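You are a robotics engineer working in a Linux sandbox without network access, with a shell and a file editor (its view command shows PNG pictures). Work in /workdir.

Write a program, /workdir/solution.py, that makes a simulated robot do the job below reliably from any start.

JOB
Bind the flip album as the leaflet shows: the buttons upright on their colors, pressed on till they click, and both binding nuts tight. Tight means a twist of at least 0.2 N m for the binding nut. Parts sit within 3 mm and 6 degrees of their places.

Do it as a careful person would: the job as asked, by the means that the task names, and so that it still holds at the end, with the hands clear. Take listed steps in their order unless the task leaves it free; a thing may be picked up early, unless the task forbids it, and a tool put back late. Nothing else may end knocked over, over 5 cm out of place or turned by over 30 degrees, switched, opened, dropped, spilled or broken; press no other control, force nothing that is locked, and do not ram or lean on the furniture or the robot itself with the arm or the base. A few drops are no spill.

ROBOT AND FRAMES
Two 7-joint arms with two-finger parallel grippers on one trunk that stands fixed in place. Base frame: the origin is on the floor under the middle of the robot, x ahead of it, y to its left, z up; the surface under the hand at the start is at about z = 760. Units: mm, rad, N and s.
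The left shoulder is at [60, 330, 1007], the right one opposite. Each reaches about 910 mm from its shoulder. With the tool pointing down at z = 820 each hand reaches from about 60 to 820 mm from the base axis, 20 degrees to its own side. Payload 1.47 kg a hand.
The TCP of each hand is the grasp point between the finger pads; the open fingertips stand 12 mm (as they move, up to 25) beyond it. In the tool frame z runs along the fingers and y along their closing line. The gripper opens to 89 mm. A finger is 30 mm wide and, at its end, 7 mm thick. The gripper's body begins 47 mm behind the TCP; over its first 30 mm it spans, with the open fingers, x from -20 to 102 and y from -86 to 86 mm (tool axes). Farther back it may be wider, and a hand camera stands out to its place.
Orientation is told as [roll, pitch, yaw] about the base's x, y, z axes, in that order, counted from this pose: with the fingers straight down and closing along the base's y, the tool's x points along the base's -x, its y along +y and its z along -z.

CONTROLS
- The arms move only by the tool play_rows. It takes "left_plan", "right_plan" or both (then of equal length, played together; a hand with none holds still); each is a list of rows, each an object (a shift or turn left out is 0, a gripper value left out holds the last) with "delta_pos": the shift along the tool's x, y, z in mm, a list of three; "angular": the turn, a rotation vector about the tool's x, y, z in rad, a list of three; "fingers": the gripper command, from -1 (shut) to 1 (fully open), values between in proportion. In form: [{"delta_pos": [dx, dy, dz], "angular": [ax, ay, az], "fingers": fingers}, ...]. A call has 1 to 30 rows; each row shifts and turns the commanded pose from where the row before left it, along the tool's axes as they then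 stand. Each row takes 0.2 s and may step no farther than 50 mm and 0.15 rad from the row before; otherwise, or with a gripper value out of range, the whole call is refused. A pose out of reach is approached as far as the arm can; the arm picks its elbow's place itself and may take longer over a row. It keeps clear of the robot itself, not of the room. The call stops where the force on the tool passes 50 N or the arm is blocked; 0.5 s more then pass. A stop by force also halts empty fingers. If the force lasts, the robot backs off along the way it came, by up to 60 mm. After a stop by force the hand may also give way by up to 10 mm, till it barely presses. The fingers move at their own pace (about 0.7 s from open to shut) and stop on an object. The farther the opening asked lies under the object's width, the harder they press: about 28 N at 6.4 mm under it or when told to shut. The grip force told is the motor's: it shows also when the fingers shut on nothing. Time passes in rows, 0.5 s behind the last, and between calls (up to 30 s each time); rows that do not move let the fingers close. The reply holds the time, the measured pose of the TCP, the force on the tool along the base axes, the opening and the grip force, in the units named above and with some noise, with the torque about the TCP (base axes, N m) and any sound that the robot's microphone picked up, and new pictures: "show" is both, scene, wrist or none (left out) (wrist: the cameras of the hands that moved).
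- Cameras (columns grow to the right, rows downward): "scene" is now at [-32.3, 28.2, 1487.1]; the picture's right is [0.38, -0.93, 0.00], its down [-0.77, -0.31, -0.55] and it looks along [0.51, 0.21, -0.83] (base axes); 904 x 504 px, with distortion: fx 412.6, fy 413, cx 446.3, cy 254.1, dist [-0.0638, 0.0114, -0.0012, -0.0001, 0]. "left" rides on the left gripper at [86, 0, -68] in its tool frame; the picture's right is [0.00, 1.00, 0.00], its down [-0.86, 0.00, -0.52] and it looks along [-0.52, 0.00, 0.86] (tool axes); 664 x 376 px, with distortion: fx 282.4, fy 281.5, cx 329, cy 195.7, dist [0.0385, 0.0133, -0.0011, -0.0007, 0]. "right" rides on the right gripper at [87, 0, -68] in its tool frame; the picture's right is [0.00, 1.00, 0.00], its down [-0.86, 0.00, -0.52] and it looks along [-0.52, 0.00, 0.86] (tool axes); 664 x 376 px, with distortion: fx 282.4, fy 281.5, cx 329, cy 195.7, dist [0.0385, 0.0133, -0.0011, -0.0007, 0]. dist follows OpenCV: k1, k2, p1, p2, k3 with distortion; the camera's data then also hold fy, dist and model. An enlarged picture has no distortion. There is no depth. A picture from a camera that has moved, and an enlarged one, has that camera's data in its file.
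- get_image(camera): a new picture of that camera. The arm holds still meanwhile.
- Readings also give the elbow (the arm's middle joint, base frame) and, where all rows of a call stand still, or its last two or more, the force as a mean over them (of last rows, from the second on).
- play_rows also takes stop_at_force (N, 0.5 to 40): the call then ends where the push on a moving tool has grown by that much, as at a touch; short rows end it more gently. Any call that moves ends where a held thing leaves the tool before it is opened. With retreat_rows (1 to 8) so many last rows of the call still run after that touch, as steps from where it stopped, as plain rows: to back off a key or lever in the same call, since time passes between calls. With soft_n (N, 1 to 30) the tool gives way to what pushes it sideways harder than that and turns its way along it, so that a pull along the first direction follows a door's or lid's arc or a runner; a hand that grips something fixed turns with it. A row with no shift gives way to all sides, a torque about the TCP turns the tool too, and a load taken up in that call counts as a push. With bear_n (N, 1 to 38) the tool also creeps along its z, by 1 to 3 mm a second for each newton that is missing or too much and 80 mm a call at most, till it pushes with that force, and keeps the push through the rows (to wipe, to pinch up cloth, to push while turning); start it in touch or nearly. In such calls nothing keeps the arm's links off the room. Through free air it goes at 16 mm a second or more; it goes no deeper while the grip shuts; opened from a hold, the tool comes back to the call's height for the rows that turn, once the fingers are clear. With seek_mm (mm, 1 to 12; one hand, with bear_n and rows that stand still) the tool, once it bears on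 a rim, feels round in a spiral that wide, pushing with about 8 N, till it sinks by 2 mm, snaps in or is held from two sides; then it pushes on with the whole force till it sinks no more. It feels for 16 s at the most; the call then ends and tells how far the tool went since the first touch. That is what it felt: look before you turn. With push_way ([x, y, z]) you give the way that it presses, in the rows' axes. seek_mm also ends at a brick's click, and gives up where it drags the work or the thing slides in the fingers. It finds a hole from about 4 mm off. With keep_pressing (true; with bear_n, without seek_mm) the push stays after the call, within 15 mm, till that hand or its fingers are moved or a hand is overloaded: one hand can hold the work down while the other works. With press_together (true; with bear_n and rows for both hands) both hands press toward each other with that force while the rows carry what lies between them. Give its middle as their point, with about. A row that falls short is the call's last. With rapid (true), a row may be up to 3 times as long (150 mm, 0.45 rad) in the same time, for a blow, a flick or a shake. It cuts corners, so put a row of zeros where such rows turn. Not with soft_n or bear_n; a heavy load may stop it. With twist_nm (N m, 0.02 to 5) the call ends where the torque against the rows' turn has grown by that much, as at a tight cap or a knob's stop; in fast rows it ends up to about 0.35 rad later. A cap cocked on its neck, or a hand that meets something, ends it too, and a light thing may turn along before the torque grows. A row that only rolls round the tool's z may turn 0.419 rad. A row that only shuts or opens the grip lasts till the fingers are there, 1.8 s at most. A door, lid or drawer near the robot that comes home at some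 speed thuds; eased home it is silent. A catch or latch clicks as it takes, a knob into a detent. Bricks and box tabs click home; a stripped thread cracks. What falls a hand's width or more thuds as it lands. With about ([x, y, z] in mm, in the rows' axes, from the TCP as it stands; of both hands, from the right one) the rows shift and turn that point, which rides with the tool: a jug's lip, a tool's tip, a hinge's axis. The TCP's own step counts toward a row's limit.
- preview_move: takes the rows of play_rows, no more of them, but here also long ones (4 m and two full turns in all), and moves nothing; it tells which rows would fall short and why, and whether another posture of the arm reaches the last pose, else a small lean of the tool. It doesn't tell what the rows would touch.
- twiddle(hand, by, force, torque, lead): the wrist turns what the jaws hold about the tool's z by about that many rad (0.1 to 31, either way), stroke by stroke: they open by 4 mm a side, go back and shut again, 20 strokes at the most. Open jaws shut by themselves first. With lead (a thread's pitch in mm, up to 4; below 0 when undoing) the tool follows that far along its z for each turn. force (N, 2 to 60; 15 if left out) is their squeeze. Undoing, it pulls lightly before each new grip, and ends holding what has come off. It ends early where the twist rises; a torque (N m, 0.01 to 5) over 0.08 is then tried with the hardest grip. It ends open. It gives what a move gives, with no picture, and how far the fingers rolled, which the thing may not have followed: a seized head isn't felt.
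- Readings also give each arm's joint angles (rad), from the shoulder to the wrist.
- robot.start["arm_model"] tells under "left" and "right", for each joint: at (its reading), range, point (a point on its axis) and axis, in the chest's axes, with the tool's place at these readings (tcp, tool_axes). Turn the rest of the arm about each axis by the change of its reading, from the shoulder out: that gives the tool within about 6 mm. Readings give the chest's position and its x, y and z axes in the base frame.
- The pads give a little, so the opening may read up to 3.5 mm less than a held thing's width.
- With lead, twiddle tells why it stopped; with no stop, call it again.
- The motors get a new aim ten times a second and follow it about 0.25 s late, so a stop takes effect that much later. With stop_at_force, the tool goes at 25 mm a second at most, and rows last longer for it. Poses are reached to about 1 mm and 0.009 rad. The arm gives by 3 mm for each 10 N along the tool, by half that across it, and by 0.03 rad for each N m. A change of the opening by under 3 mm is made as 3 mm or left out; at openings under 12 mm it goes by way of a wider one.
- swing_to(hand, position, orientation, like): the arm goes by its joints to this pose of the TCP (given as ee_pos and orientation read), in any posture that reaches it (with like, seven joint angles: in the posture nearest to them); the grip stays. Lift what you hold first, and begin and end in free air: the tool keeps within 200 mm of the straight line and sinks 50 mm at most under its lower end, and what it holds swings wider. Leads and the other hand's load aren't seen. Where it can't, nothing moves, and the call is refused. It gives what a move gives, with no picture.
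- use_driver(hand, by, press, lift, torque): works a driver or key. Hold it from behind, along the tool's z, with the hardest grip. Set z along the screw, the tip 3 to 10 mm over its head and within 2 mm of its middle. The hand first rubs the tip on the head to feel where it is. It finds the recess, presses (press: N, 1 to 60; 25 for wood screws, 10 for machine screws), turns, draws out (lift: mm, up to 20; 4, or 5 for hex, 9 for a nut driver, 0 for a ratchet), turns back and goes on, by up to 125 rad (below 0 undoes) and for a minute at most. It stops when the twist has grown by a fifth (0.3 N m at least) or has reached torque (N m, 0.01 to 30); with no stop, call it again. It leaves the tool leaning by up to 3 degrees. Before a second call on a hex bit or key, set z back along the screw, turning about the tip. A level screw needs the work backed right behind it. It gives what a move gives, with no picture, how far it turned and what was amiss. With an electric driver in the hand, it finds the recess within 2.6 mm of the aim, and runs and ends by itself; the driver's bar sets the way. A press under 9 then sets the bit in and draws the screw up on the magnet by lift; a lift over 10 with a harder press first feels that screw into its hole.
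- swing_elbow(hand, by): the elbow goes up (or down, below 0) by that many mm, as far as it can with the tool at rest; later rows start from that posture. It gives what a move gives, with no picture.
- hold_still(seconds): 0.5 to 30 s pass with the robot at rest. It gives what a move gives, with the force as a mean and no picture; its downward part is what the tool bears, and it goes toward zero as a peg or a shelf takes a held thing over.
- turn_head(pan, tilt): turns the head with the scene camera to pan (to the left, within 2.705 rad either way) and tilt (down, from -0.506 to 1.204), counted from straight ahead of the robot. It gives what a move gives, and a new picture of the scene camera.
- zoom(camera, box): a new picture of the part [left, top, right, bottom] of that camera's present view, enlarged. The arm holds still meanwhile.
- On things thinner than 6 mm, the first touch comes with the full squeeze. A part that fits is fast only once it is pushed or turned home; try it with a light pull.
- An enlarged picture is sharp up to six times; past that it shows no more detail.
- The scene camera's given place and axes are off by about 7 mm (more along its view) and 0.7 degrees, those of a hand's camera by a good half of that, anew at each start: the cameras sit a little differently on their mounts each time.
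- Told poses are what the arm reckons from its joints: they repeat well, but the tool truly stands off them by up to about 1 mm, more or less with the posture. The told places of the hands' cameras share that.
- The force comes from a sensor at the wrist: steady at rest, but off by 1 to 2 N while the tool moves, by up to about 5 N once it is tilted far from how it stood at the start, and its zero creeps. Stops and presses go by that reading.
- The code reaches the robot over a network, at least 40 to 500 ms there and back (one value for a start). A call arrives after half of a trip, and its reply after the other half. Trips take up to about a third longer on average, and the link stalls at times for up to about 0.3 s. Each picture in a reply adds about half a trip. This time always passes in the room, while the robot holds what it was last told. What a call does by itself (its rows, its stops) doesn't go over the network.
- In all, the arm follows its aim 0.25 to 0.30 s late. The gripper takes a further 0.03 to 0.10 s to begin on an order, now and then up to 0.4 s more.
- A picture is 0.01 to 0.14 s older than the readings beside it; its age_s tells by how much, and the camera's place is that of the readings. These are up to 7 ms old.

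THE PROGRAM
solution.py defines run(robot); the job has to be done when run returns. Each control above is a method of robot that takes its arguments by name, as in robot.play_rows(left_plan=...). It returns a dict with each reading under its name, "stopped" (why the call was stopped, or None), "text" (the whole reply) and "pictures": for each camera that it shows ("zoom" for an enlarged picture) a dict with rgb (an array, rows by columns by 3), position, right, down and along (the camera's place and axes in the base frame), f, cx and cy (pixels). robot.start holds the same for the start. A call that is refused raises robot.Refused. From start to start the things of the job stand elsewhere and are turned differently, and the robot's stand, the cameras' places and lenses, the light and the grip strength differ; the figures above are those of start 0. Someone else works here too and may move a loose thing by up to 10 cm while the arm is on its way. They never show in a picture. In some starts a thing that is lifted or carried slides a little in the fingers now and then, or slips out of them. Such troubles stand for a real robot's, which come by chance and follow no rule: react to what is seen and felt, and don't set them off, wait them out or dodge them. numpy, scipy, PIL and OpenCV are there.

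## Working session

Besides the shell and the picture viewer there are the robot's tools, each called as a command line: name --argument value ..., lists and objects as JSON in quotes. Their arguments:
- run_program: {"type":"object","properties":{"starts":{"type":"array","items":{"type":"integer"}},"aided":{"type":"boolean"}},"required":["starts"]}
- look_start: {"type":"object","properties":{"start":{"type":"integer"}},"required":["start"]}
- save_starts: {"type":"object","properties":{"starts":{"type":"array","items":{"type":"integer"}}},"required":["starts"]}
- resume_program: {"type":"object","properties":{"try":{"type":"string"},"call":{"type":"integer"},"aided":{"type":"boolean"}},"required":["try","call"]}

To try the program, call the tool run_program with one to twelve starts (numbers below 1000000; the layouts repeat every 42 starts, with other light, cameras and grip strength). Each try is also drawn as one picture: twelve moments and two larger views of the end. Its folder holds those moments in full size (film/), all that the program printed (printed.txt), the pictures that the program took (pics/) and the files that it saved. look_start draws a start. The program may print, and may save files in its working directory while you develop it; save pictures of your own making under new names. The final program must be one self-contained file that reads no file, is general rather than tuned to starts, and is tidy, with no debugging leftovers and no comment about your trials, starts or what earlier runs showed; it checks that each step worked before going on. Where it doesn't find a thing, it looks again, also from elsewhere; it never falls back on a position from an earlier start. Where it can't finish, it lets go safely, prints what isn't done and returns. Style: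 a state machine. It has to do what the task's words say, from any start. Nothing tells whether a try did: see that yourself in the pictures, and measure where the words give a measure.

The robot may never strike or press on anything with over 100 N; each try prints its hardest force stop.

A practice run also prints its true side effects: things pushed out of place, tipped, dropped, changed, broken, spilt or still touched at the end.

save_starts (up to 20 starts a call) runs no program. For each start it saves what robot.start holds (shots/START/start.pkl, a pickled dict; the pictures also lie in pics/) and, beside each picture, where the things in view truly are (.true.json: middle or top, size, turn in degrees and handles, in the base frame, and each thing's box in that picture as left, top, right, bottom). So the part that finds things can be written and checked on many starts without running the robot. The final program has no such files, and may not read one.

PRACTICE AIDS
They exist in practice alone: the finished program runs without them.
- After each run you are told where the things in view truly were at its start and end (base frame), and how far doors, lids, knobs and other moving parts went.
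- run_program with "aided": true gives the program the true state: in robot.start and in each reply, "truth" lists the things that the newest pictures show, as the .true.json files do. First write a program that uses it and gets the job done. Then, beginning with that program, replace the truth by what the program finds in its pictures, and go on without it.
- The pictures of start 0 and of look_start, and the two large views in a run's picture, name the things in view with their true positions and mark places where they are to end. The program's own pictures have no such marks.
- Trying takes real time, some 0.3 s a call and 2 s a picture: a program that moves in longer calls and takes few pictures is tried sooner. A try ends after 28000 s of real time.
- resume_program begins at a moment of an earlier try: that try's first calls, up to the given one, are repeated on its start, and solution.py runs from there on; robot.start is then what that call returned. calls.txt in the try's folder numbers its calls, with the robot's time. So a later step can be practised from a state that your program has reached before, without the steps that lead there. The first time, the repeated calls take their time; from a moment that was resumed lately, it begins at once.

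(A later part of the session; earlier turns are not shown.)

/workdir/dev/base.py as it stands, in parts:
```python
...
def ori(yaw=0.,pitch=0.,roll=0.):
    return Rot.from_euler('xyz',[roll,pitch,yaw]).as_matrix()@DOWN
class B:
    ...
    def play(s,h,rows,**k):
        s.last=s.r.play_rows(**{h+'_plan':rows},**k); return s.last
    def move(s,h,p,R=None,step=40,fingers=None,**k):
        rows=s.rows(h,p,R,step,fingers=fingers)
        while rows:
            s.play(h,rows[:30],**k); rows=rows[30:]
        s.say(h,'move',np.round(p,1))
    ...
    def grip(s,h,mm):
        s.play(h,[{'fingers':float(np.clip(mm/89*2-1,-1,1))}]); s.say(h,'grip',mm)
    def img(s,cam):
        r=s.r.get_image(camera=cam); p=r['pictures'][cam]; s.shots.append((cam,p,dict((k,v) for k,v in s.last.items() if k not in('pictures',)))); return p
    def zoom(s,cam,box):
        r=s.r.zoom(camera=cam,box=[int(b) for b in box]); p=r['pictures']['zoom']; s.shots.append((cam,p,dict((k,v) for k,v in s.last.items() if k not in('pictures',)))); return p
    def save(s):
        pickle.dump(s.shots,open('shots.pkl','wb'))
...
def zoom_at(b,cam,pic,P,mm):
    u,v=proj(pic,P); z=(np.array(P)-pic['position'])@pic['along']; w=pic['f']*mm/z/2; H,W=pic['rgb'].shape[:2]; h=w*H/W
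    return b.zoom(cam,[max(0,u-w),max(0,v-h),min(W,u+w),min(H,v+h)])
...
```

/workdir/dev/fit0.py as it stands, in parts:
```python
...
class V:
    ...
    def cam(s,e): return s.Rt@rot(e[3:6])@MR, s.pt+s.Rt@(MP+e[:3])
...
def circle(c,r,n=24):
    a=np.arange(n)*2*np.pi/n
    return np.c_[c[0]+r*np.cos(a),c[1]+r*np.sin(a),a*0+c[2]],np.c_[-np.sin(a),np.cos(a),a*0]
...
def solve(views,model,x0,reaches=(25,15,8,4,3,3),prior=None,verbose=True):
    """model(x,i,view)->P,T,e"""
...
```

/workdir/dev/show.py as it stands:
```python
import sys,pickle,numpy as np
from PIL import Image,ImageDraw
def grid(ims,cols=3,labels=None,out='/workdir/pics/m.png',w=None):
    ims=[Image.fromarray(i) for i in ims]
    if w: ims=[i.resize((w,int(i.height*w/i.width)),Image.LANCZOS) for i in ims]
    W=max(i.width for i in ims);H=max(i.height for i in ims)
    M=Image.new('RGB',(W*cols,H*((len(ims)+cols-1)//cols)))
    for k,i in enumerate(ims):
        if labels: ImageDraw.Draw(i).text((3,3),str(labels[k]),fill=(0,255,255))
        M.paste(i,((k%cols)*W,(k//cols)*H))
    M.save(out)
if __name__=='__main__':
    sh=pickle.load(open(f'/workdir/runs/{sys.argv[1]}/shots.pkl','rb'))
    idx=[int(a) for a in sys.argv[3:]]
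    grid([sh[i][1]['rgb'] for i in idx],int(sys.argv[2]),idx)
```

View /workdir/pics/m.png

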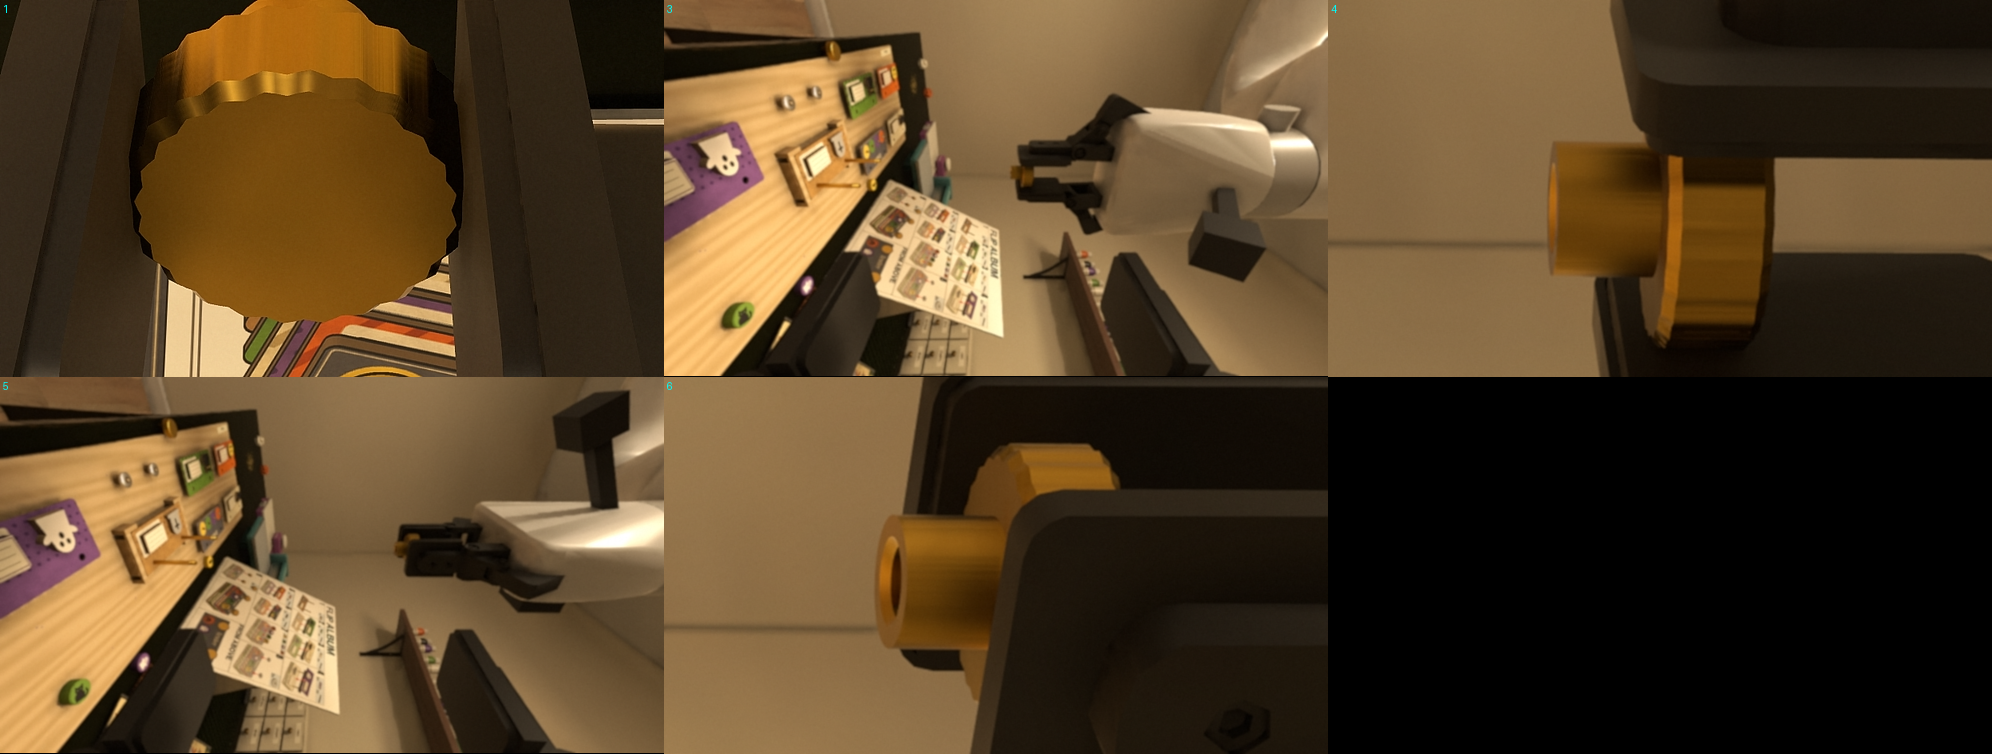

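```bash
cd /workdir/dev; cat > t6.py <<'E'
from fit0 import *
from show import grid
sh=pickle.load(open('/workdir/runs/006_start0/shots.pkl','rb'))
s4=pickle.load(open('/workdir/runs/004_start0/shots.pkl','rb'))
e=np.load('e0.npy')
for i in list(range(0,38,2))+[44,46,48,50]:
    a,b=V(sh[i]),V(sh[i],'ee'); print(b.pt,np.round(a.pt-b.pt,2),np.round(Rot.from_matrix(a.Rt@b.Rt.T).as_rotvec()*1000,1))
def tri(obs):
    A=np.zeros((3,3));b=np.zeros(3)
    for v,(u,w) in obs:
        R,c=v.cam(e); d=R@np.array([(u-v.p['cx'])/v.p['f'],(w-v.p['cy'])/v.p['f'],1]); d/=np.linalg.norm(d); M=np.eye(3)-np.outer(d,d); A+=M; b+=M@c
    return np.linalg.solve(A,b)
vs=[V(sh[i]) for i in (13,15,21,19)]
def model(x,i,v):
    P,T=circle(x[:3],x[3],48); return P,T,e
print(solve(vs,model,[531,247.4,785,12],reaches=(8,5,3,3)))
# leaflet from head zoom
s3=dict(position=np.array([-32.3, 28.2, 1487.1]),right=np.array([0.3756, -0.9268, 0.0]),down=np.array([-0.7721, -0.3129, -0.5532]),along=np.array([0.5127, 0.2078, -0.8331]),f=1191.6,cx=351.8,cy=691.5)
def ray(u,v): return s3['along']+(u-s3['cx'])/s3['f']*s3['right']+(v-s3['cy'])/s3['f']*s3['down']
def atz(u,v,z): d=ray(u,v); return s3['position']+d*(z-s3['position'][2])/d[2]
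def aty(u,v,y): d=ray(u,v); return s3['position']+d*(y-s3['position'][1])/d[1]
a=atz(218,414,763); b=atz(565,505,763); print(a,b,aty(267,14,a[1]),aty(672,92,b[1]), atz(313,481,776))
E
python3 t6.py
```

```text
[448.7 345.  858.4] [-0.33  0.67  0.06] [-0.5 -2.5  0.9]
[382.8 344.9 890. ] [-0.06  0.15 -0.15] [-0.4  1.4 -1.4]
[443.2 365.3 869.7] [-0.5   0.17 -0.09] [ 0.6 -1.1 -1.7]
[422.1 358.7 863.9] [ 0.09  0.44 -0.05] [-0.4 -1.3 -1.2]
[402.7 364.1 870.2] [-0.19  0.62 -0.49] [-1.  -1.6 -1.9]
[401.  344.5 867.8] [-0.27  0.72 -0.14] [ 0.2 -2.5 -1.8]
[474.1 179.6 883.6] [-0.27  0.6  -0.5 ] [-2.2 -2.8 -2. ]
[494.7 185.7 894.8] [-0.42  0.54 -0.2 ] [-0.3 -1.   0.1]
[499.1 184.  894.4] [-0.24  0.42  0.08] [-0.7 -1.5  1.7]
[514.6 180.3 883.5] [0.06 0.26 0.32] [-0.6 -0.9  0.7]
[466.3 179.5 886.5] [-0.16  0.2  -0.17] [-0.8  0.9 -0.6]
[554.  344.9 858.7] [-0.3   0.34 -0.03] [-0.3  0.5 -0.1]
[526.8 340.9 866. ] [-0.09  0.34 -0.18] [-0.9 -0.1 -2.2]
[552.7 500.  858.8] [-0.55  1.31 -0.36] [-0.5  0.7  2.1]
[448.5 500.4 857.6] [-0.36  0.35  0.05] [-1.9  1.4 -0. ]
[450.   15.2 858. ] [ 0.03  0.83 -0.29] [-1.2  0.1 -0.8]
[ 435.6 -139.   861.7] [-0.16  0.29 -0.18] [-0.8 -0.1 -1.6]
[ 408.8 -144.5  868.4] [0.43 0.72 0.37] [-0.7 -0.4 -2.2]
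[539.8 -31.  814.3] [ 0.13  0.54 -0.32] [-0.9 -1.2  0.1]
[389.7 290.1 838.8] [-0.31  0.26  0.31] [-0.9 -3.3 -0.6]
[352.7 290.1 829.9] [0.05 0.36 0.15] [-0.6 -0.7 -0.5]
[395.3 209.2 833.3] [-0.34  0.79 -0.11] [-2.1 -2.1 -1.2]
[444.5 209.7 844.4] [-0.41  0.54 -0.04] [-0.4 -0.4  1.7]
median px 0.5943396084011574 inl 0.6931216931216931
[529.829 247.829 783.987  11.674]
[636.343 423.767 763.   ] [647.402 116.419 763.   ] [ 777.787  423.767 1032.931] [ 728.628  116.419 1065.825] [583.54  311.772 776.   ]
```

```bash
cd /workdir; cat dev/base.py > solution.py; cat >> solution.py <<'E'
def run(robot):
    b=B(robot)
    out=B.say; B.say=lambda *a:None
    tr=robot.start['truth']
    c=[t for t in tr if t['name']=='purple album page'][0]['centre']
    off=np.array([c[0]-423,c[1]-15,0]); pickle.dump(off,open('off.pkl','wb'))
    for h,o,sg,G in (('left','right',1,[475,180,782]),('right','left',-1,[423,15,778])):
        b.move(o,[330,-540*sg,1060],ori(0))
        G=np.array(G)+off
        for yaw,dz,dx in ((0.2*sg,105,-10),(1.57*sg,105,0),(1.57*sg,150,40),(2.6*sg,110,0)):
            b.move(h,G+[dx,0,dz],ori(yaw)); p=b.img(h); zoom_at(b,h,p,G,230)
        b.move(h,G+[0,0,120],ori(1.57*sg))
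        b.move(h,np.array([475,50 if sg>0 else 60,880])+off,ori(1.57*sg))
        for w in (89,50,20):
            b.grip(h,w); b.zoom(h,[100,180,560,376] if w>60 else [190,190,470,348])
        b.grip(h,89)
        if h=='left':
            q0=None; cmd=np.zeros(3)
            for d in [(0,0,0),(0,.5,0),(0,-.8,0),(.6,0,0),(-.3,0,0),(0,0,3),(0,0,3),(0,0,30),(.4,.4,0),(0,0,-36)]:
                r=b.play(h,[{'delta_pos':list(map(float,d))}],show='wrist'); p=r['pictures'][h]
                R=ori(1.57); M=np.array([p['right'],p['down'],p['along']]).T
                q=p['position']+M@np.array([0,86.6*.856+67*-.5175+ -89*.5175*0,86.6*.5175+67*.856])+M@np.array([0,-22*.5175,22*.856])
                cmd+=R@np.array(d); 
                if q0 is None: q0=q; M0=M
                print(d,np.round(q-q0-cmd,2),np.round(Rot.from_matrix(M@M0.T).as_rotvec()*1000,1))
    b.save()
E
```

```text
(no output)
```

run_program --starts '[1,2,4,6]' --aided true

```text
start 1: the program ran to its end; ended at 50 s after 54 calls; force stops 0; side effects: none; picture: runs/008_start1/film.png
truly, at the start (base frame, mm): spacer strip middle [387.0, -140.0, 778.0], turned -90.0 degrees; green album page middle [423.0, 345.0, 779.0], turned -90.0 degrees; spacer strip middle [431.0, -140.0, 778.0], turned -90.0 degrees; cream album page middle [527.0, 500.0, 779.0], turned -90.0 degrees; spacer strip middle [475.0, -140.0, 778.0], turned -90.0 degrees; purple album page middle [423.0, 15.0, 779.0], turned -90.0 degrees; spacer strip middle [519.0, -140.0, 778.0], turned -90.0 degrees; orange album page middle [423.0, 500.0, 779.0], turned -90.0 degrees; spacer strip middle [563.0, -140.0, 778.0], turned -90.0 degrees; album front cover middle [527.0, 345.0, 778.0], turned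 -90.0 degrees; washer middle [395.0, 210.0, 776.0], turned -90.0 degrees; washer middle [395.0, 150.0, 776.0], turned -90.0 degrees; pumpkin button middle [508.0, 73.0, 771.0], turned 131.0 degrees; ghost button middle [582.0, -20.0, 771.0], turned 95.0 degrees; cat button middle [601.0, 102.0, 768.0], turned 57.0 degrees; bat button middle [593.0, 43.0, 770.0], turned -15.0 degrees
truly, at the end (base frame, mm): spacer strip middle [387.0, -140.0, 778.0], turned -90.0 degrees; green album page middle [423.0, 345.0, 779.0], turned -90.0 degrees; spacer strip middle [431.0, -140.0, 778.0], turned -90.0 degrees; cream album page middle [527.0, 500.0, 779.0], turned -90.0 degrees; spacer strip middle [475.0, -140.0, 778.0], turned -90.0 degrees; purple album page middle [423.0, 15.0, 779.0], turned -90.0 degrees; spacer strip middle [519.0, -140.0, 778.0], turned -90.0 degrees; orange album page middle [423.0, 500.0, 779.0], turned -90.0 degrees; spacer strip middle [563.0, -140.0, 778.0], turned -90.0 degrees; album front cover middle [527.0, 345.0, 778.0], turned -90.0 degrees; washer middle [395.0, 210.0, 776.0], turned -90.0 degrees; washer middle [395.0, 150.0, 776.0], turned -90.0 degrees; pumpkin button middle [508.0, 73.0, 771.0], turned 131.0 degrees; ghost button middle [582.0, -20.0, 771.0], turned 95.0 degrees; cat button middle [601.0, 102.0, 768.0], turned 57.0 degrees; bat button middle [593.0, 43.0, 770.0], turned -15.0 degrees
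(0, 0, 0) [0. 0. 0.] [-0. -0. -0.]
(0, 0.5, 0) [ 0.5 -0.1  0. ] [-0. -0. -0.]
(0, -0.8, 0) [-0.29 -0.1  -0.01] [-0.1 -0.  -0. ]
(0.6, 0, 0) [ 0.25 -0.3   0.  ] [ 0.  -0.2 -0.2]
(-0.3, 0, 0) [ 0.24 -0.49 -0.09] [ 0.1 -0.3 -0.1]
(0, 0, 3) [-0.13  0.42 -0.17] [0.3 0.1 0.3]
(0, 0, 3) [-0.43  0.26 -0.35] [ 0.7  0.7 -0.3]
(0, 0, 30) [0.85 0.52 0.42] [0.2 0.  0.6]
(0.4, 0.4, 0) [ 0.36 -0.23 -0.03] [-0.4 -0.4 -0.1]
(0, 0, -36) [-0.06  0.4  -0.  ] [ 2.2  2.5 -0.6]

start 2: the program ran to its end; ended at 70 s after 54 calls; force stops 0; side effects: none; picture: runs/008_start2/film.png
truly, at the start (base frame, mm): spacer strip middle [387.0, -240.0, 778.0], turned -90.0 degrees; green album page middle [423.0, 245.0, 779.0], turned -90.0 degrees; spacer strip middle [431.0, -240.0, 778.0], turned -90.0 degrees; cream album page middle [527.0, 400.0, 779.0], turned -90.0 degrees; spacer strip middle [475.0, -240.0, 778.0], turned -90.0 degrees; purple album page middle [423.0, -85.0, 779.0], turned -90.0 degrees; spacer strip middle [519.0, -240.0, 778.0], turned -90.0 degrees; orange album page middle [423.0, 400.0, 779.0], turned -90.0 degrees; spacer strip middle [563.0, -240.0, 778.0], turned -90.0 degrees; album front cover middle [527.0, 245.0, 778.0], turned -90.0 degrees; washer middle [395.0, 110.0, 776.0], turned -90.0 degrees; washer middle [395.0, 50.0, 776.0], turned -90.0 degrees; pumpkin button middle [609.0, -39.0, 765.0], turned -71.0 degrees; ghost button middle [355.0, 55.0, 769.0], turned 27.0 degrees; cat button middle [517.0, -64.0, 771.0], turned 171.0 degrees; bat button middle [595.0, 204.0, 769.0], turned 8.0 degrees
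truly, at the end (base frame, mm): spacer strip middle [387.0, -240.0, 778.0], turned -90.0 degrees; green album page middle [423.0, 245.0, 779.0], turned -90.0 degrees; spacer strip middle [431.0, -240.0, 778.0], turned -90.0 degrees; cream album page middle [527.0, 400.0, 779.0], turned -90.0 degrees; spacer strip middle [475.0, -240.0, 778.0], turned -90.0 degrees; purple album page middle [423.0, -85.0, 779.0], turned -90.0 degrees; spacer strip middle [519.0, -240.0, 778.0], turned -90.0 degrees; orange album page middle [423.0, 400.0, 779.0], turned -90.0 degrees; spacer strip middle [563.0, -240.0, 778.0], turned -90.0 degrees; album front cover middle [527.0, 245.0, 778.0], turned -90.0 degrees; washer middle [395.0, 110.0, 776.0], turned -90.0 degrees; washer middle [395.0, 50.0, 776.0], turned -90.0 degrees; pumpkin button middle [609.0, -39.0, 765.0], turned -71.0 degrees; ghost button middle [355.0, 55.0, 769.0], turned 27.0 degrees; cat button middle [517.0, -64.0, 771.0], turned 171.0 degrees; bat button middle [595.0, 204.0, 769.0], turned 8.0 degrees
(0, 0, 0) [0. 0. 0.] [-0. -0. -0.]
(0, 0.5, 0) [ 0.51 -0.    0.  ] [ 0. -0. -0.]
(0, -0.8, 0) [0.72 0.27 0.08] [-0.3 -0.2 -0.1]
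(0.6, 0, 0) [ 0.86 -0.35  0.15] [-0.6 -0.4 -0.2]
(-0.3, 0, 0) [ 0.75 -0.54  0.06] [-0.4 -0.3 -0.2]
(0, 0, 3) [ 0.69 -0.52  0.39] [-0.2 -0.1  0.2]
(0, 0, 3) [0.42 0.71 0.11] [0.1 0.8 0.2]
(0, 0, 30) [ 0.76 -0.43  0.68] [-0.3 -0.1  0.7]
(0.4, 0.4, 0) [0.81 0.06 0.29] [-0.3 -0.1  0.1]
(0, 0, -36) [-0.04  0.11  0.03] [-0.9 -0.8  0.2]

start 4: the program ran to its end; ended at 58 s after 54 calls; force stops 0; side effects: none; picture: runs/008_start4/film.png
truly, at the start (base frame, mm): spacer strip middle [387.0, -90.0, 778.0], turned -90.0 degrees; green album page middle [423.0, 395.0, 779.0], turned -90.0 degrees; spacer strip middle [431.0, -90.0, 778.0], turned -90.0 degrees; cream album page middle [527.0, 550.0, 779.0], turned -90.0 degrees; spacer strip middle [475.0, -90.0, 778.0], turned -90.0 degrees; purple album page middle [423.0, 65.0, 779.0], turned -90.0 degrees; spacer strip middle [519.0, -90.0, 778.0], turned -90.0 degrees; orange album page middle [423.0, 550.0, 779.0], turned -90.0 degrees; spacer strip middle [563.0, -90.0, 778.0], turned -90.0 degrees; album front cover middle [527.0, 395.0, 778.0], turned -90.0 degrees; washer middle [395.0, 260.0, 776.0], turned -90.0 degrees; washer middle [395.0, 200.0, 776.0], turned -90.0 degrees; pumpkin button middle [388.0, 300.0, 771.0], turned -39.0 degrees; ghost button middle [604.0, 252.0, 765.0], turned 1.0 degrees; cat button middle [549.0, 252.0, 771.0], turned -47.0 degrees; bat button middle [589.0, 37.0, 771.0], turned 146.0 degrees
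truly, at the end (base frame, mm): spacer strip middle [387.0, -90.0, 778.0], turned -90.0 degrees; green album page middle [423.0, 395.0, 779.0], turned -90.0 degrees; spacer strip middle [431.0, -90.0, 778.0], turned -90.0 degrees; cream album page middle [527.0, 550.0, 779.0], turned -90.0 degrees; spacer strip middle [475.0, -90.0, 778.0], turned -90.0 degrees; purple album page middle [423.0, 65.0, 779.0], turned -90.0 degrees; spacer strip middle [519.0, -90.0, 778.0], turned -90.0 degrees; orange album page middle [423.0, 550.0, 779.0], turned -90.0 degrees; spacer strip middle [563.0, -90.0, 778.0], turned -90.0 degrees; album front cover middle [527.0, 395.0, 778.0], turned -90.0 degrees; washer middle [395.0, 260.0, 776.0], turned -90.0 degrees; washer middle [395.0, 200.0, 776.0], turned -90.0 degrees; pumpkin button middle [388.0, 300.0, 771.0], turned -39.0 degrees; ghost button middle [604.0, 252.0, 765.0], turned 1.0 degrees; cat button middle [549.0, 252.0, 771.0], turned -47.0 degrees; bat button middle [589.0, 37.0, 771.0], turned 146.0 degrees
(0, 0, 0) [0. 0. 0.] [-0. -0. -0.]
(0, 0.5, 0) [ 0.5 -0.   0. ] [ 0.  0. -0.]
(0, -0.8, 0) [-0.3  0.   0. ] [-0. -0. -0.]
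(0.6, 0, 0) [ 0.18 -0.29  0.11] [ 0.1  0.3 -0.1]
(-0.3, 0, 0) [ 0.28 -0.48  0.02] [0.2 0.2 0. ]
(0, 0, 3) [-0.07  0.5   0.3 ] [-0.  -0.1 -0.3]
(0, 0, 3) [-0.26  0.68 -0.52] [0.9 0.7 0.1]
(0, 0, 30) [ 0.75  1.   -0.51] [ 1.1 -2.1  0.4]
(0.4, 0.4, 0) [-0.17  0.68 -0.33] [-0.3 -5.1 -2.1]
(0, 0, -36) [ 1.02 -0.14  0.88] [-1.4 -8.2 -3.3]

start 6: the program ran to its end; ended at 55 s after 54 calls; force stops 0; side effects: none; picture: runs/008_start6/film.png
truly, at the start (base frame, mm): spacer strip middle [437.0, -140.0, 778.0], turned -90.0 degrees; green album page middle [473.0, 345.0, 779.0], turned -90.0 degrees; spacer strip middle [481.0, -140.0, 778.0], turned -90.0 degrees; cream album page middle [577.0, 500.0, 779.0], turned -90.0 degrees; spacer strip middle [525.0, -140.0, 778.0], turned -90.0 degrees; purple album page middle [473.0, 15.0, 779.0], turned -90.0 degrees; spacer strip middle [569.0, -140.0, 778.0], turned -90.0 degrees; orange album page middle [473.0, 500.0, 779.0], turned -90.0 degrees; spacer strip middle [613.0, -140.0, 778.0], turned -90.0 degrees; album front cover middle [577.0, 345.0, 778.0], turned -90.0 degrees; washer middle [445.0, 210.0, 776.0], turned -90.0 degrees; washer middle [445.0, 150.0, 776.0], turned -90.0 degrees; pumpkin button middle [570.0, -3.0, 771.0], turned -147.0 degrees; ghost button middle [523.0, -229.0, 769.0], turned 67.0 degrees; cat button middle [419.0, -52.0, 771.0], turned -81.0 degrees; bat button middle [531.0, 100.0, 771.0], turned 104.0 degrees
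truly, at the end (base frame, mm): spacer strip middle [437.0, -140.0, 778.0], turned -90.0 degrees; green album page middle [473.0, 345.0, 779.0], turned -90.0 degrees; spacer strip middle [481.0, -140.0, 778.0], turned -90.0 degrees; cream album page middle [577.0, 500.0, 779.0], turned -90.0 degrees; spacer strip middle [525.0, -140.0, 778.0], turned -90.0 degrees; purple album page middle [473.0, 15.0, 779.0], turned -90.0 degrees; spacer strip middle [569.0, -140.0, 778.0], turned -90.0 degrees; orange album page middle [473.0, 500.0, 779.0], turned -90.0 degrees; spacer strip middle [613.0, -140.0, 778.0], turned -90.0 degrees; album front cover middle [577.0, 345.0, 778.0], turned -90.0 degrees; washer middle [445.0, 210.0, 776.0], turned -90.0 degrees; washer middle [445.0, 150.0, 776.0], turned -90.0 degrees; pumpkin button middle [570.0, -3.0, 771.0], turned -147.0 degrees; ghost button middle [523.0, -229.0, 769.0], turned 67.0 degrees; cat button middle [419.0, -52.0, 771.0], turned -81.0 degrees; bat button middle [531.0, 100.0, 771.0], turned 104.0 degrees
(0, 0, 0) [0. 0. 0.] [-0. -0.  0.]
(0, 0.5, 0) [ 0.5 -0.   0. ] [-0. -0.  0.]
(0, -0.8, 0) [-0.3  0.   0. ] [-0. -0.  0.]
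(0.6, 0, 0) [ 0.12 -0.57  0.13] [ 0.4  0.2 -0.3]
(-0.3, 0, 0) [ 0.15 -0.88  0.22] [ 0.2  0.  -0.4]
(0, 0, 3) [0.39 0.13 0.53] [ 0.4  0.2 -0.2]
(0, 0, 3) [0.6  0.02 0.62] [ 0.2 -0.2  0.2]
(0, 0, 30) [ 0.89 -0.37  0.63] [ 0.4 -0.2  0.2]
(0.4, 0.4, 0) [0.82 0.1  0.5 ] [-0.  -0.1 -0.2]
(0, 0, -36) [-0.26  0.16 -0.35] [-0.5 -0.8 -0.9]
```

```bash
cd /workdir; ls; ls dev runs; cat dev/base.py; cat dev/fit0.py; cat dev/show.py; cat solution.py | tail -60
```

```text
dev
pics
runs
shots
solution.py
start0
dev:
base.py
e0.npy
e_cam.npy
e_ee.npy
fit0.py
mont.py
ortho.py
show.py
t1.py
t2.py
t3.py
t4.py
t5.py
t6.py

runs:
002_start1
003_start0
004_start0
005_start0
005_start1
005_start2
005_start3
005_start4
005_start5
005_start6
005_start7
005_start8
005_start9
006_start0
007_start0
008_start1
008_start2
008_start4
008_start6
import numpy as np, cv2, pickle, time
from scipy.spatial.transform import Rotation as Rot
DOWN=np.diag([-1.,1.,-1.])
def ori(yaw=0.,pitch=0.,roll=0.):
    return Rot.from_euler('xyz',[roll,pitch,yaw]).as_matrix()@DOWN
class B:
    def __init__(s,robot):
        s.r=robot; s.last=robot.start; s.shots=[]
    def pose(s,h):
        return np.array(s.last[h+'_ee_pos']), Rot.from_euler('xyz',s.last[h+'_orientation']).as_matrix()@DOWN
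    def rows(s,h,p,R,step=40,turn=0.14,fingers=None):
        p0,R0=s.pose(h); p=np.array(p,float)
        R=R0 if R is None else R
        rv=Rot.from_matrix(R0.T@R).as_rotvec()
        n=max(1,int(np.ceil(max(np.linalg.norm(p-p0)/step,np.linalg.norm(rv)/turn))))
        out=[]
        for i in range(n):
            Ri=R0@Rot.from_rotvec(rv*i/n).as_matrix()
            row={'delta_pos':(Ri.T@(p-p0)/n).tolist(),'angular':(rv/n).tolist()}
            if fingers is not None: row['fingers']=fingers
            out.append(row)
        return out
    def play(s,h,rows,**k):
        s.last=s.r.play_rows(**{h+'_plan':rows},**k); return s.last
    def move(s,h,p,R=None,step=40,fingers=None,**k):
        rows=s.rows(h,p,R,step,fingers=fingers)
        while rows:
            s.play(h,rows[:30],**k); rows=rows[30:]
        s.say(h,'move',np.round(p,1))
    def say(s,h,*a):
        l=s.last
        print(l['t'],h,*a,'->',l[h+'_ee_pos'],l[h+'_orientation'],'F',l[h+'_ft_force'],'T',l[h+'_torque'],'w',l[h+'_gripper_width'],l[h+'_grasp_force'],l['stopped'])
    def grip(s,h,mm):
        s.play(h,[{'fingers':float(np.clip(mm/89*2-1,-1,1))}]); s.say(h,'grip',mm)
    def img(s,cam):
        r=s.r.get_image(camera=cam); p=r['pictures'][cam]; s.shots.append((cam,p,dict((k,v) for k,v in s.last.items() if k not in('pictures',)))); return p
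    def zoom(s,cam,box):
        r=s.r.zoom(camera=cam,box=[int(b) for b in box]); p=r['pictures']['zoom']; s.shots.append((cam,p,dict((k,v) for k,v in s.last.items() if k not in('pictures',)))); return p
    def save(s):
        pickle.dump(s.shots,open('shots.pkl','wb'))
def proj(pic,P):
    d=np.asarray(P,float)-pic['position']
    z=d@pic['along']; x=d@pic['right']/z; y=d@pic['down']/z
    if 'dist' in pic:
        k1,k2,p1,p2,k3=pic['dist']; r2=x*x+y*y; g=1+k1*r2+k2*r2*r2+k3*r2**3
        x,y=x*g+2*p1*x*y+p2*(r2+2*x*x), y*g+p1*(r2+2*y*y)+2*p2*x*y
    return np.stack([pic['f']*x+pic['cx'],pic.get('fy',pic['f'])*y+pic['cy']],-1)
def zoom_at(b,cam,pic,P,mm):
    u,v=proj(pic,P); z=(np.array(P)-pic['position'])@pic['along']; w=pic['f']*mm/z/2; H,W=pic['rgb'].shape[:2]; h=w*H/W
    return b.zoom(cam,[max(0,u-w),max(0,v-h),min(W,u+w),min(H,v+h)])
def look(b,h,P,yaw,alpha=22,D=160,mm=160,pitch=0.):
    R=ori(yaw)@Rot.from_rotvec([0,pitch,0]).as_matrix(); a=np.radians(alpha)
    d=R@np.array([-np.sin(a),0,np.cos(a)])
    cam=np.array(P,float)-D*d
    b.move(h,cam-R@np.array([86,0,-68.]),R)
    p=b.img(h)
    return p,zoom_at(b,h,p,P,mm)
import sys; sys.path.insert(0,'/workdir/dev')
from base import *
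from scipy.optimize import least_squares
from scipy.ndimage import map_coordinates
np.set_printoptions(precision=3,suppress=True,linewidth=200)
def rot(v): return Rot.from_rotvec(v).as_matrix()
TILT=np.arcsin(0.5175)
MR=np.array([[0,1,0],[-np.cos(TILT),0,-np.sin(TILT)],[-np.sin(TILT),0,np.cos(TILT)]]).T
MP=np.array([86.6,0,-67.])
class V:
    def __init__(s,shot,src='cam'):
        cam,p,l=shot; s.p=p; s.rgb=p['rgb']; s.img=cv2.GaussianBlur(p['rgb'].astype(np.float32),(0,0),1.0)
        if src=='cam' or cam=='scene':
            M=np.array([p['right'],p['down'],p['along']]).T; U,_,W=np.linalg.svd(M); M=U@W
            s.Rt=M@MR.T; s.pt=p['position']-s.Rt@MP
        else:
            s.Rt=Rot.from_euler('xyz',l[cam+'_orientation']).as_matrix()@DOWN; s.pt=np.array(l[cam+'_ee_pos'])
        s.l=l
    def cam(s,e): return s.Rt@rot(e[3:6])@MR, s.pt+s.Rt@(MP+e[:3])
    def proj(s,P,e):
        R,c=s.cam(e); d=(P-c)@R
        return d[...,:2]/d[...,2:]*s.p['f']+[s.p['cx'],s.p['cy']]
    def find(s,P,T,e,reach):
        uv=s.proj(P,e); t=s.proj(P+0.01*T,e)-uv; t/=np.linalg.norm(t,axis=1)[:,None]; n=np.c_[t[:,1],-t[:,0]]
        k=np.arange(-reach-1,reach+1.01,0.5)
        prof=0
        for a in (-1.5,0,1.5):
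            q=(uv[:,None]+k[None,:,None]*n[:,None]+a*t[:,None]).astype(np.float32)
            prof=prof+cv2.remap(s.img,q[...,0],q[...,1],cv2.INTER_CUBIC,borderMode=cv2.BORDER_REPLICATE)/3
        g=np.linalg.norm(prof[:,2:]-prof[:,:-2],axis=2); kk=k[1:-1]
        pk=(g[:,1:-1]>=g[:,:-2])&(g[:,1:-1]>=g[:,2:])
        sc=g[:,1:-1]*pk*np.exp(-0.5*(kk[1:-1]/(0.7*reach))**2); j=sc.argmax(1)+1; i=np.arange(len(P))
        a,b,c=g[i,j-1],g[i,j],g[i,j+1]; off=kk[j]+0.5*0.5*(a-c)/np.minimum(a-2*b+c,-1e-6)
        H,W=s.rgb.shape[:2]
        ok=(sc.max(1)>2.5)&(uv[:,0]>3)&(uv[:,1]>3)&(uv[:,0]<W-4)&(uv[:,1]<H-4)
        return uv+off[:,None]*n,n,ok
    def draw(s,P,e,im=None,col=(0,255,255),sc=1):
        im=cv2.resize(s.rgb,None,fx=sc,fy=sc,interpolation=cv2.INTER_CUBIC) if im is None else im
        for u,v in s.proj(P,e):
            if abs(u)<1e4 and abs(v)<1e4: cv2.circle(im,(int(((u+.5)*sc-.5)*16),int(((v+.5)*sc-.5)*16)),12,col,-1,cv2.LINE_AA,4)
        return im
    def ortho(s,e,c,hx,hy,res):
        xs=c[0]+np.arange(hx,-hx-1e-6,-res); ys=c[1]+np.arange(hy,-hy-1e-6,-res)
        P=np.stack(np.broadcast_arrays(xs[:,None],ys[None,:],float(c[2])),-1); uv=s.proj(P,e).astype(np.float32)
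        return cv2.remap(s.rgb,uv[...,0],uv[...,1],cv2.INTER_CUBIC)
def circle(c,r,n=24):
    a=np.arange(n)*2*np.pi/n
    return np.c_[c[0]+r*np.cos(a),c[1]+r*np.sin(a),a*0+c[2]],np.c_[-np.sin(a),np.cos(a),a*0]
def seg(a,b,n):
    a=np.array(a,float);b=np.array(b,float); t=(np.arange(n)+.5)/n
    return a+t[:,None]*(b-a),np.tile((b-a)/np.linalg.norm(b-a),(n,1))
def rect(hx,hy,z,m=4,c=(0,0),n=(14,28)):
    x,y=c
    return cat([seg([x+hx,y-hy+m,z],[x+hx,y+hy-m,z],n[1]),seg([x+hx-m,y+hy,z],[x-hx+m,y+hy,z],n[0]),seg([x-hx,y+hy-m,z],[x-hx,y-hy+m,z],n[1]),seg([x-hx+m,y-hy,z],[x+hx-m,y-hy,z],n[0])])
def cat(l): return np.vstack([a for a,b in l]),np.vstack([b for a,b in l])
def solve(views,model,x0,reaches=(25,15,8,4,3,3),prior=None,verbose=True):
    """model(x,i,view)->P,T,e"""
    x=np.array(x0,float)
    for reach in reaches:
        obs=[]
        for i,v in enumerate(views):
            P,T,e=model(x,i,v); obs.append(v.find(P,T,e,reach))
        def res(x):
            r=[]
            for i,(v,(q,n,ok)) in enumerate(zip(views,obs)):
                P,T,e=model(x,i,v); r.append(((v.proj(P,e)-q)*n).sum(1)[ok])
            if prior: r.append(prior(x))
            return np.concatenate(r)
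        s=least_squares(res,x,loss='cauchy',f_scale=max(0.4,reach/5),x_scale='jac',max_nfev=15); x=s.x
    if verbose: print('median px',np.median(np.abs(s.fun)),'inl',np.mean(np.abs(s.fun)<1))
    return x
def gridded(v,e,c,hx,hy,res,step=10,gain=1.0):
    im=np.clip(v.ortho(e,c,hx,hy,res)*gain,0,255).astype(np.uint8); ov=im.copy()
    for x in range(-int(hx//step)*step,int(hx)+1,step):
        r=int(round((hx-x)/res)); cv2.line(ov,(0,r),(im.shape[1],r),(0,255,255),1); cv2.putText(im,str(x),(0,r),0,0.4,(255,255,255))
    for y in range(-int(hy//step)*step,int(hy)+1,step):
        r=int(round((hy-y)/res)); cv2.line(ov,(r,0),(r,im.shape[0]),(0,255,255),1); cv2.putText(im,str(y),(r,12),0,0.4,(255,255,255))
    return cv2.addWeighted(im,0.7,ov,0.3,0)
import sys,pickle,numpy as np
from PIL import Image,ImageDraw
def grid(ims,cols=3,labels=None,out='/workdir/pics/m.png',w=None):
    ims=[Image.fromarray(i) for i in ims]
    if w: ims=[i.resize((w,int(i.height*w/i.width)),Image.LANCZOS) for i in ims]
    W=max(i.width for i in ims);H=max(i.height for i in ims)
    M=Image.new('RGB',(W*cols,H*((len(ims)+cols-1)//cols)))
    for k,i in enumerate(ims):
        if labels: ImageDraw.Draw(i).text((3,3),str(labels[k]),fill=(0,255,255))
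        M.paste(i,((k%cols)*W,(k//cols)*H))
    M.save(out)
if __name__=='__main__':
    sh=pickle.load(open(f'/workdir/runs/{sys.argv[1]}/shots.pkl','rb'))
    idx=[int(a) for a in sys.argv[3:]]
    grid([sh[i][1]['rgb'] for i in idx],int(sys.argv[2]),idx)
        s.last=s.r.play_rows(**{h+'_plan':rows},**k); return s.last
    def move(s,h,p,R=None,step=40,fingers=None,**k):
        rows=s.rows(h,p,R,step,fingers=fingers)
        while rows:
            s.play(h,rows[:30],**k); rows=rows[30:]
        s.say(h,'move',np.round(p,1))
    def say(s,h,*a):
        l=s.last
        print(l['t'],h,*a,'->',l[h+'_ee_pos'],l[h+'_orientation'],'F',l[h+'_ft_force'],'T',l[h+'_torque'],'w',l[h+'_gripper_width'],l[h+'_grasp_force'],l['stopped'])
    def grip(s,h,mm):
        s.play(h,[{'fingers':float(np.clip(mm/89*2-1,-1,1))}]); s.say(h,'grip',mm)
    def img(s,cam):
        r=s.r.get_image(camera=cam); p=r['pictures'][cam]; s.shots.append((cam,p,dict((k,v) for k,v in s.last.items() if k not in('pictures',)))); return p
    def zoom(s,cam,box):
        r=s.r.zoom(camera=cam,box=[int(b) for b in box]); p=r['pictures']['zoom']; s.shots.append((cam,p,dict((k,v) for k,v in s.last.items() if k not in('pictures',)))); return p
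    def save(s):
        pickle.dump(s.shots,open('shots.pkl','wb'))
def proj(pic,P):
    d=np.asarray(P,float)-pic['position']
    z=d@pic['along']; x=d@pic['right']/z; y=d@pic['down']/z
    if 'dist' in pic:
        k1,k2,p1,p2,k3=pic['dist']; r2=x*x+y*y; g=1+k1*r2+k2*r2*r2+k3*r2**3
        x,y=x*g+2*p1*x*y+p2*(r2+2*x*x), y*g+p1*(r2+2*y*y)+2*p2*x*y
    return np.stack([pic['f']*x+pic['cx'],pic.get('fy',pic['f'])*y+pic['cy']],-1)
def zoom_at(b,cam,pic,P,mm):
    u,v=proj(pic,P); z=(np.array(P)-pic['position'])@pic['along']; w=pic['f']*mm/z/2; H,W=pic['rgb'].shape[:2]; h=w*H/W
    return b.zoom(cam,[max(0,u-w),max(0,v-h),min(W,u+w),min(H,v+h)])
def look(b,h,P,yaw,alpha=22,D=160,mm=160,pitch=0.):
    R=ori(yaw)@Rot.from_rotvec([0,pitch,0]).as_matrix(); a=np.radians(alpha)
    d=R@np.array([-np.sin(a),0,np.cos(a)])
    cam=np.array(P,float)-D*d
    b.move(h,cam-R@np.array([86,0,-68.]),R)
    p=b.img(h)
    return p,zoom_at(b,h,p,P,mm)
def run(robot):
    b=B(robot)
    out=B.say; B.say=lambda *a:None
    tr=robot.start['truth']
    c=[t for t in tr if t['name']=='purple album page'][0]['centre']
    off=np.array([c[0]-423,c[1]-15,0]); pickle.dump(off,open('off.pkl','wb'))
    for h,o,sg,G in (('left','right',1,[475,180,782]),('right','left',-1,[423,15,778])):
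        b.move(o,[330,-540*sg,1060],ori(0))
        G=np.array(G)+off
        for yaw,dz,dx in ((0.2*sg,105,-10),(1.57*sg,105,0),(1.57*sg,150,40),(2.6*sg,110,0)):
            b.move(h,G+[dx,0,dz],ori(yaw)); p=b.img(h); zoom_at(b,h,p,G,230)
        b.move(h,G+[0,0,120],ori(1.57*sg))
        b.move(h,np.array([475,50 if sg>0 else 60,880])+off,ori(1.57*sg))
        for w in (89,50,20):
            b.grip(h,w); b.zoom(h,[100,180,560,376] if w>60 else [190,190,470,348])
        b.grip(h,89)
        if h=='left':
            q0=None; cmd=np.zeros(3)
            for d in [(0,0,0),(0,.5,0),(0,-.8,0),(.6,0,0),(-.3,0,0),(0,0,3),(0,0,3),(0,0,30),(.4,.4,0),(0,0,-36)]:
                r=b.play(h,[{'delta_pos':list(map(float,d))}],show='wrist'); p=r['pictures'][h]
                R=ori(1.57); M=np.array([p['right'],p['down'],p['along']]).T
                q=p['position']+M@np.array([0,86.6*.856+67*-.5175+ -89*.5175*0,86.6*.5175+67*.856])+M@np.array([0,-22*.5175,22*.856])
                cmd+=R@np.array(d); 
                if q0 is None: q0=q; M0=M
                print(d,np.round(q-q0-cmd,2),np.round(Rot.from_matrix(M@M0.T).as_rotvec()*1000,1))
    b.save()
```

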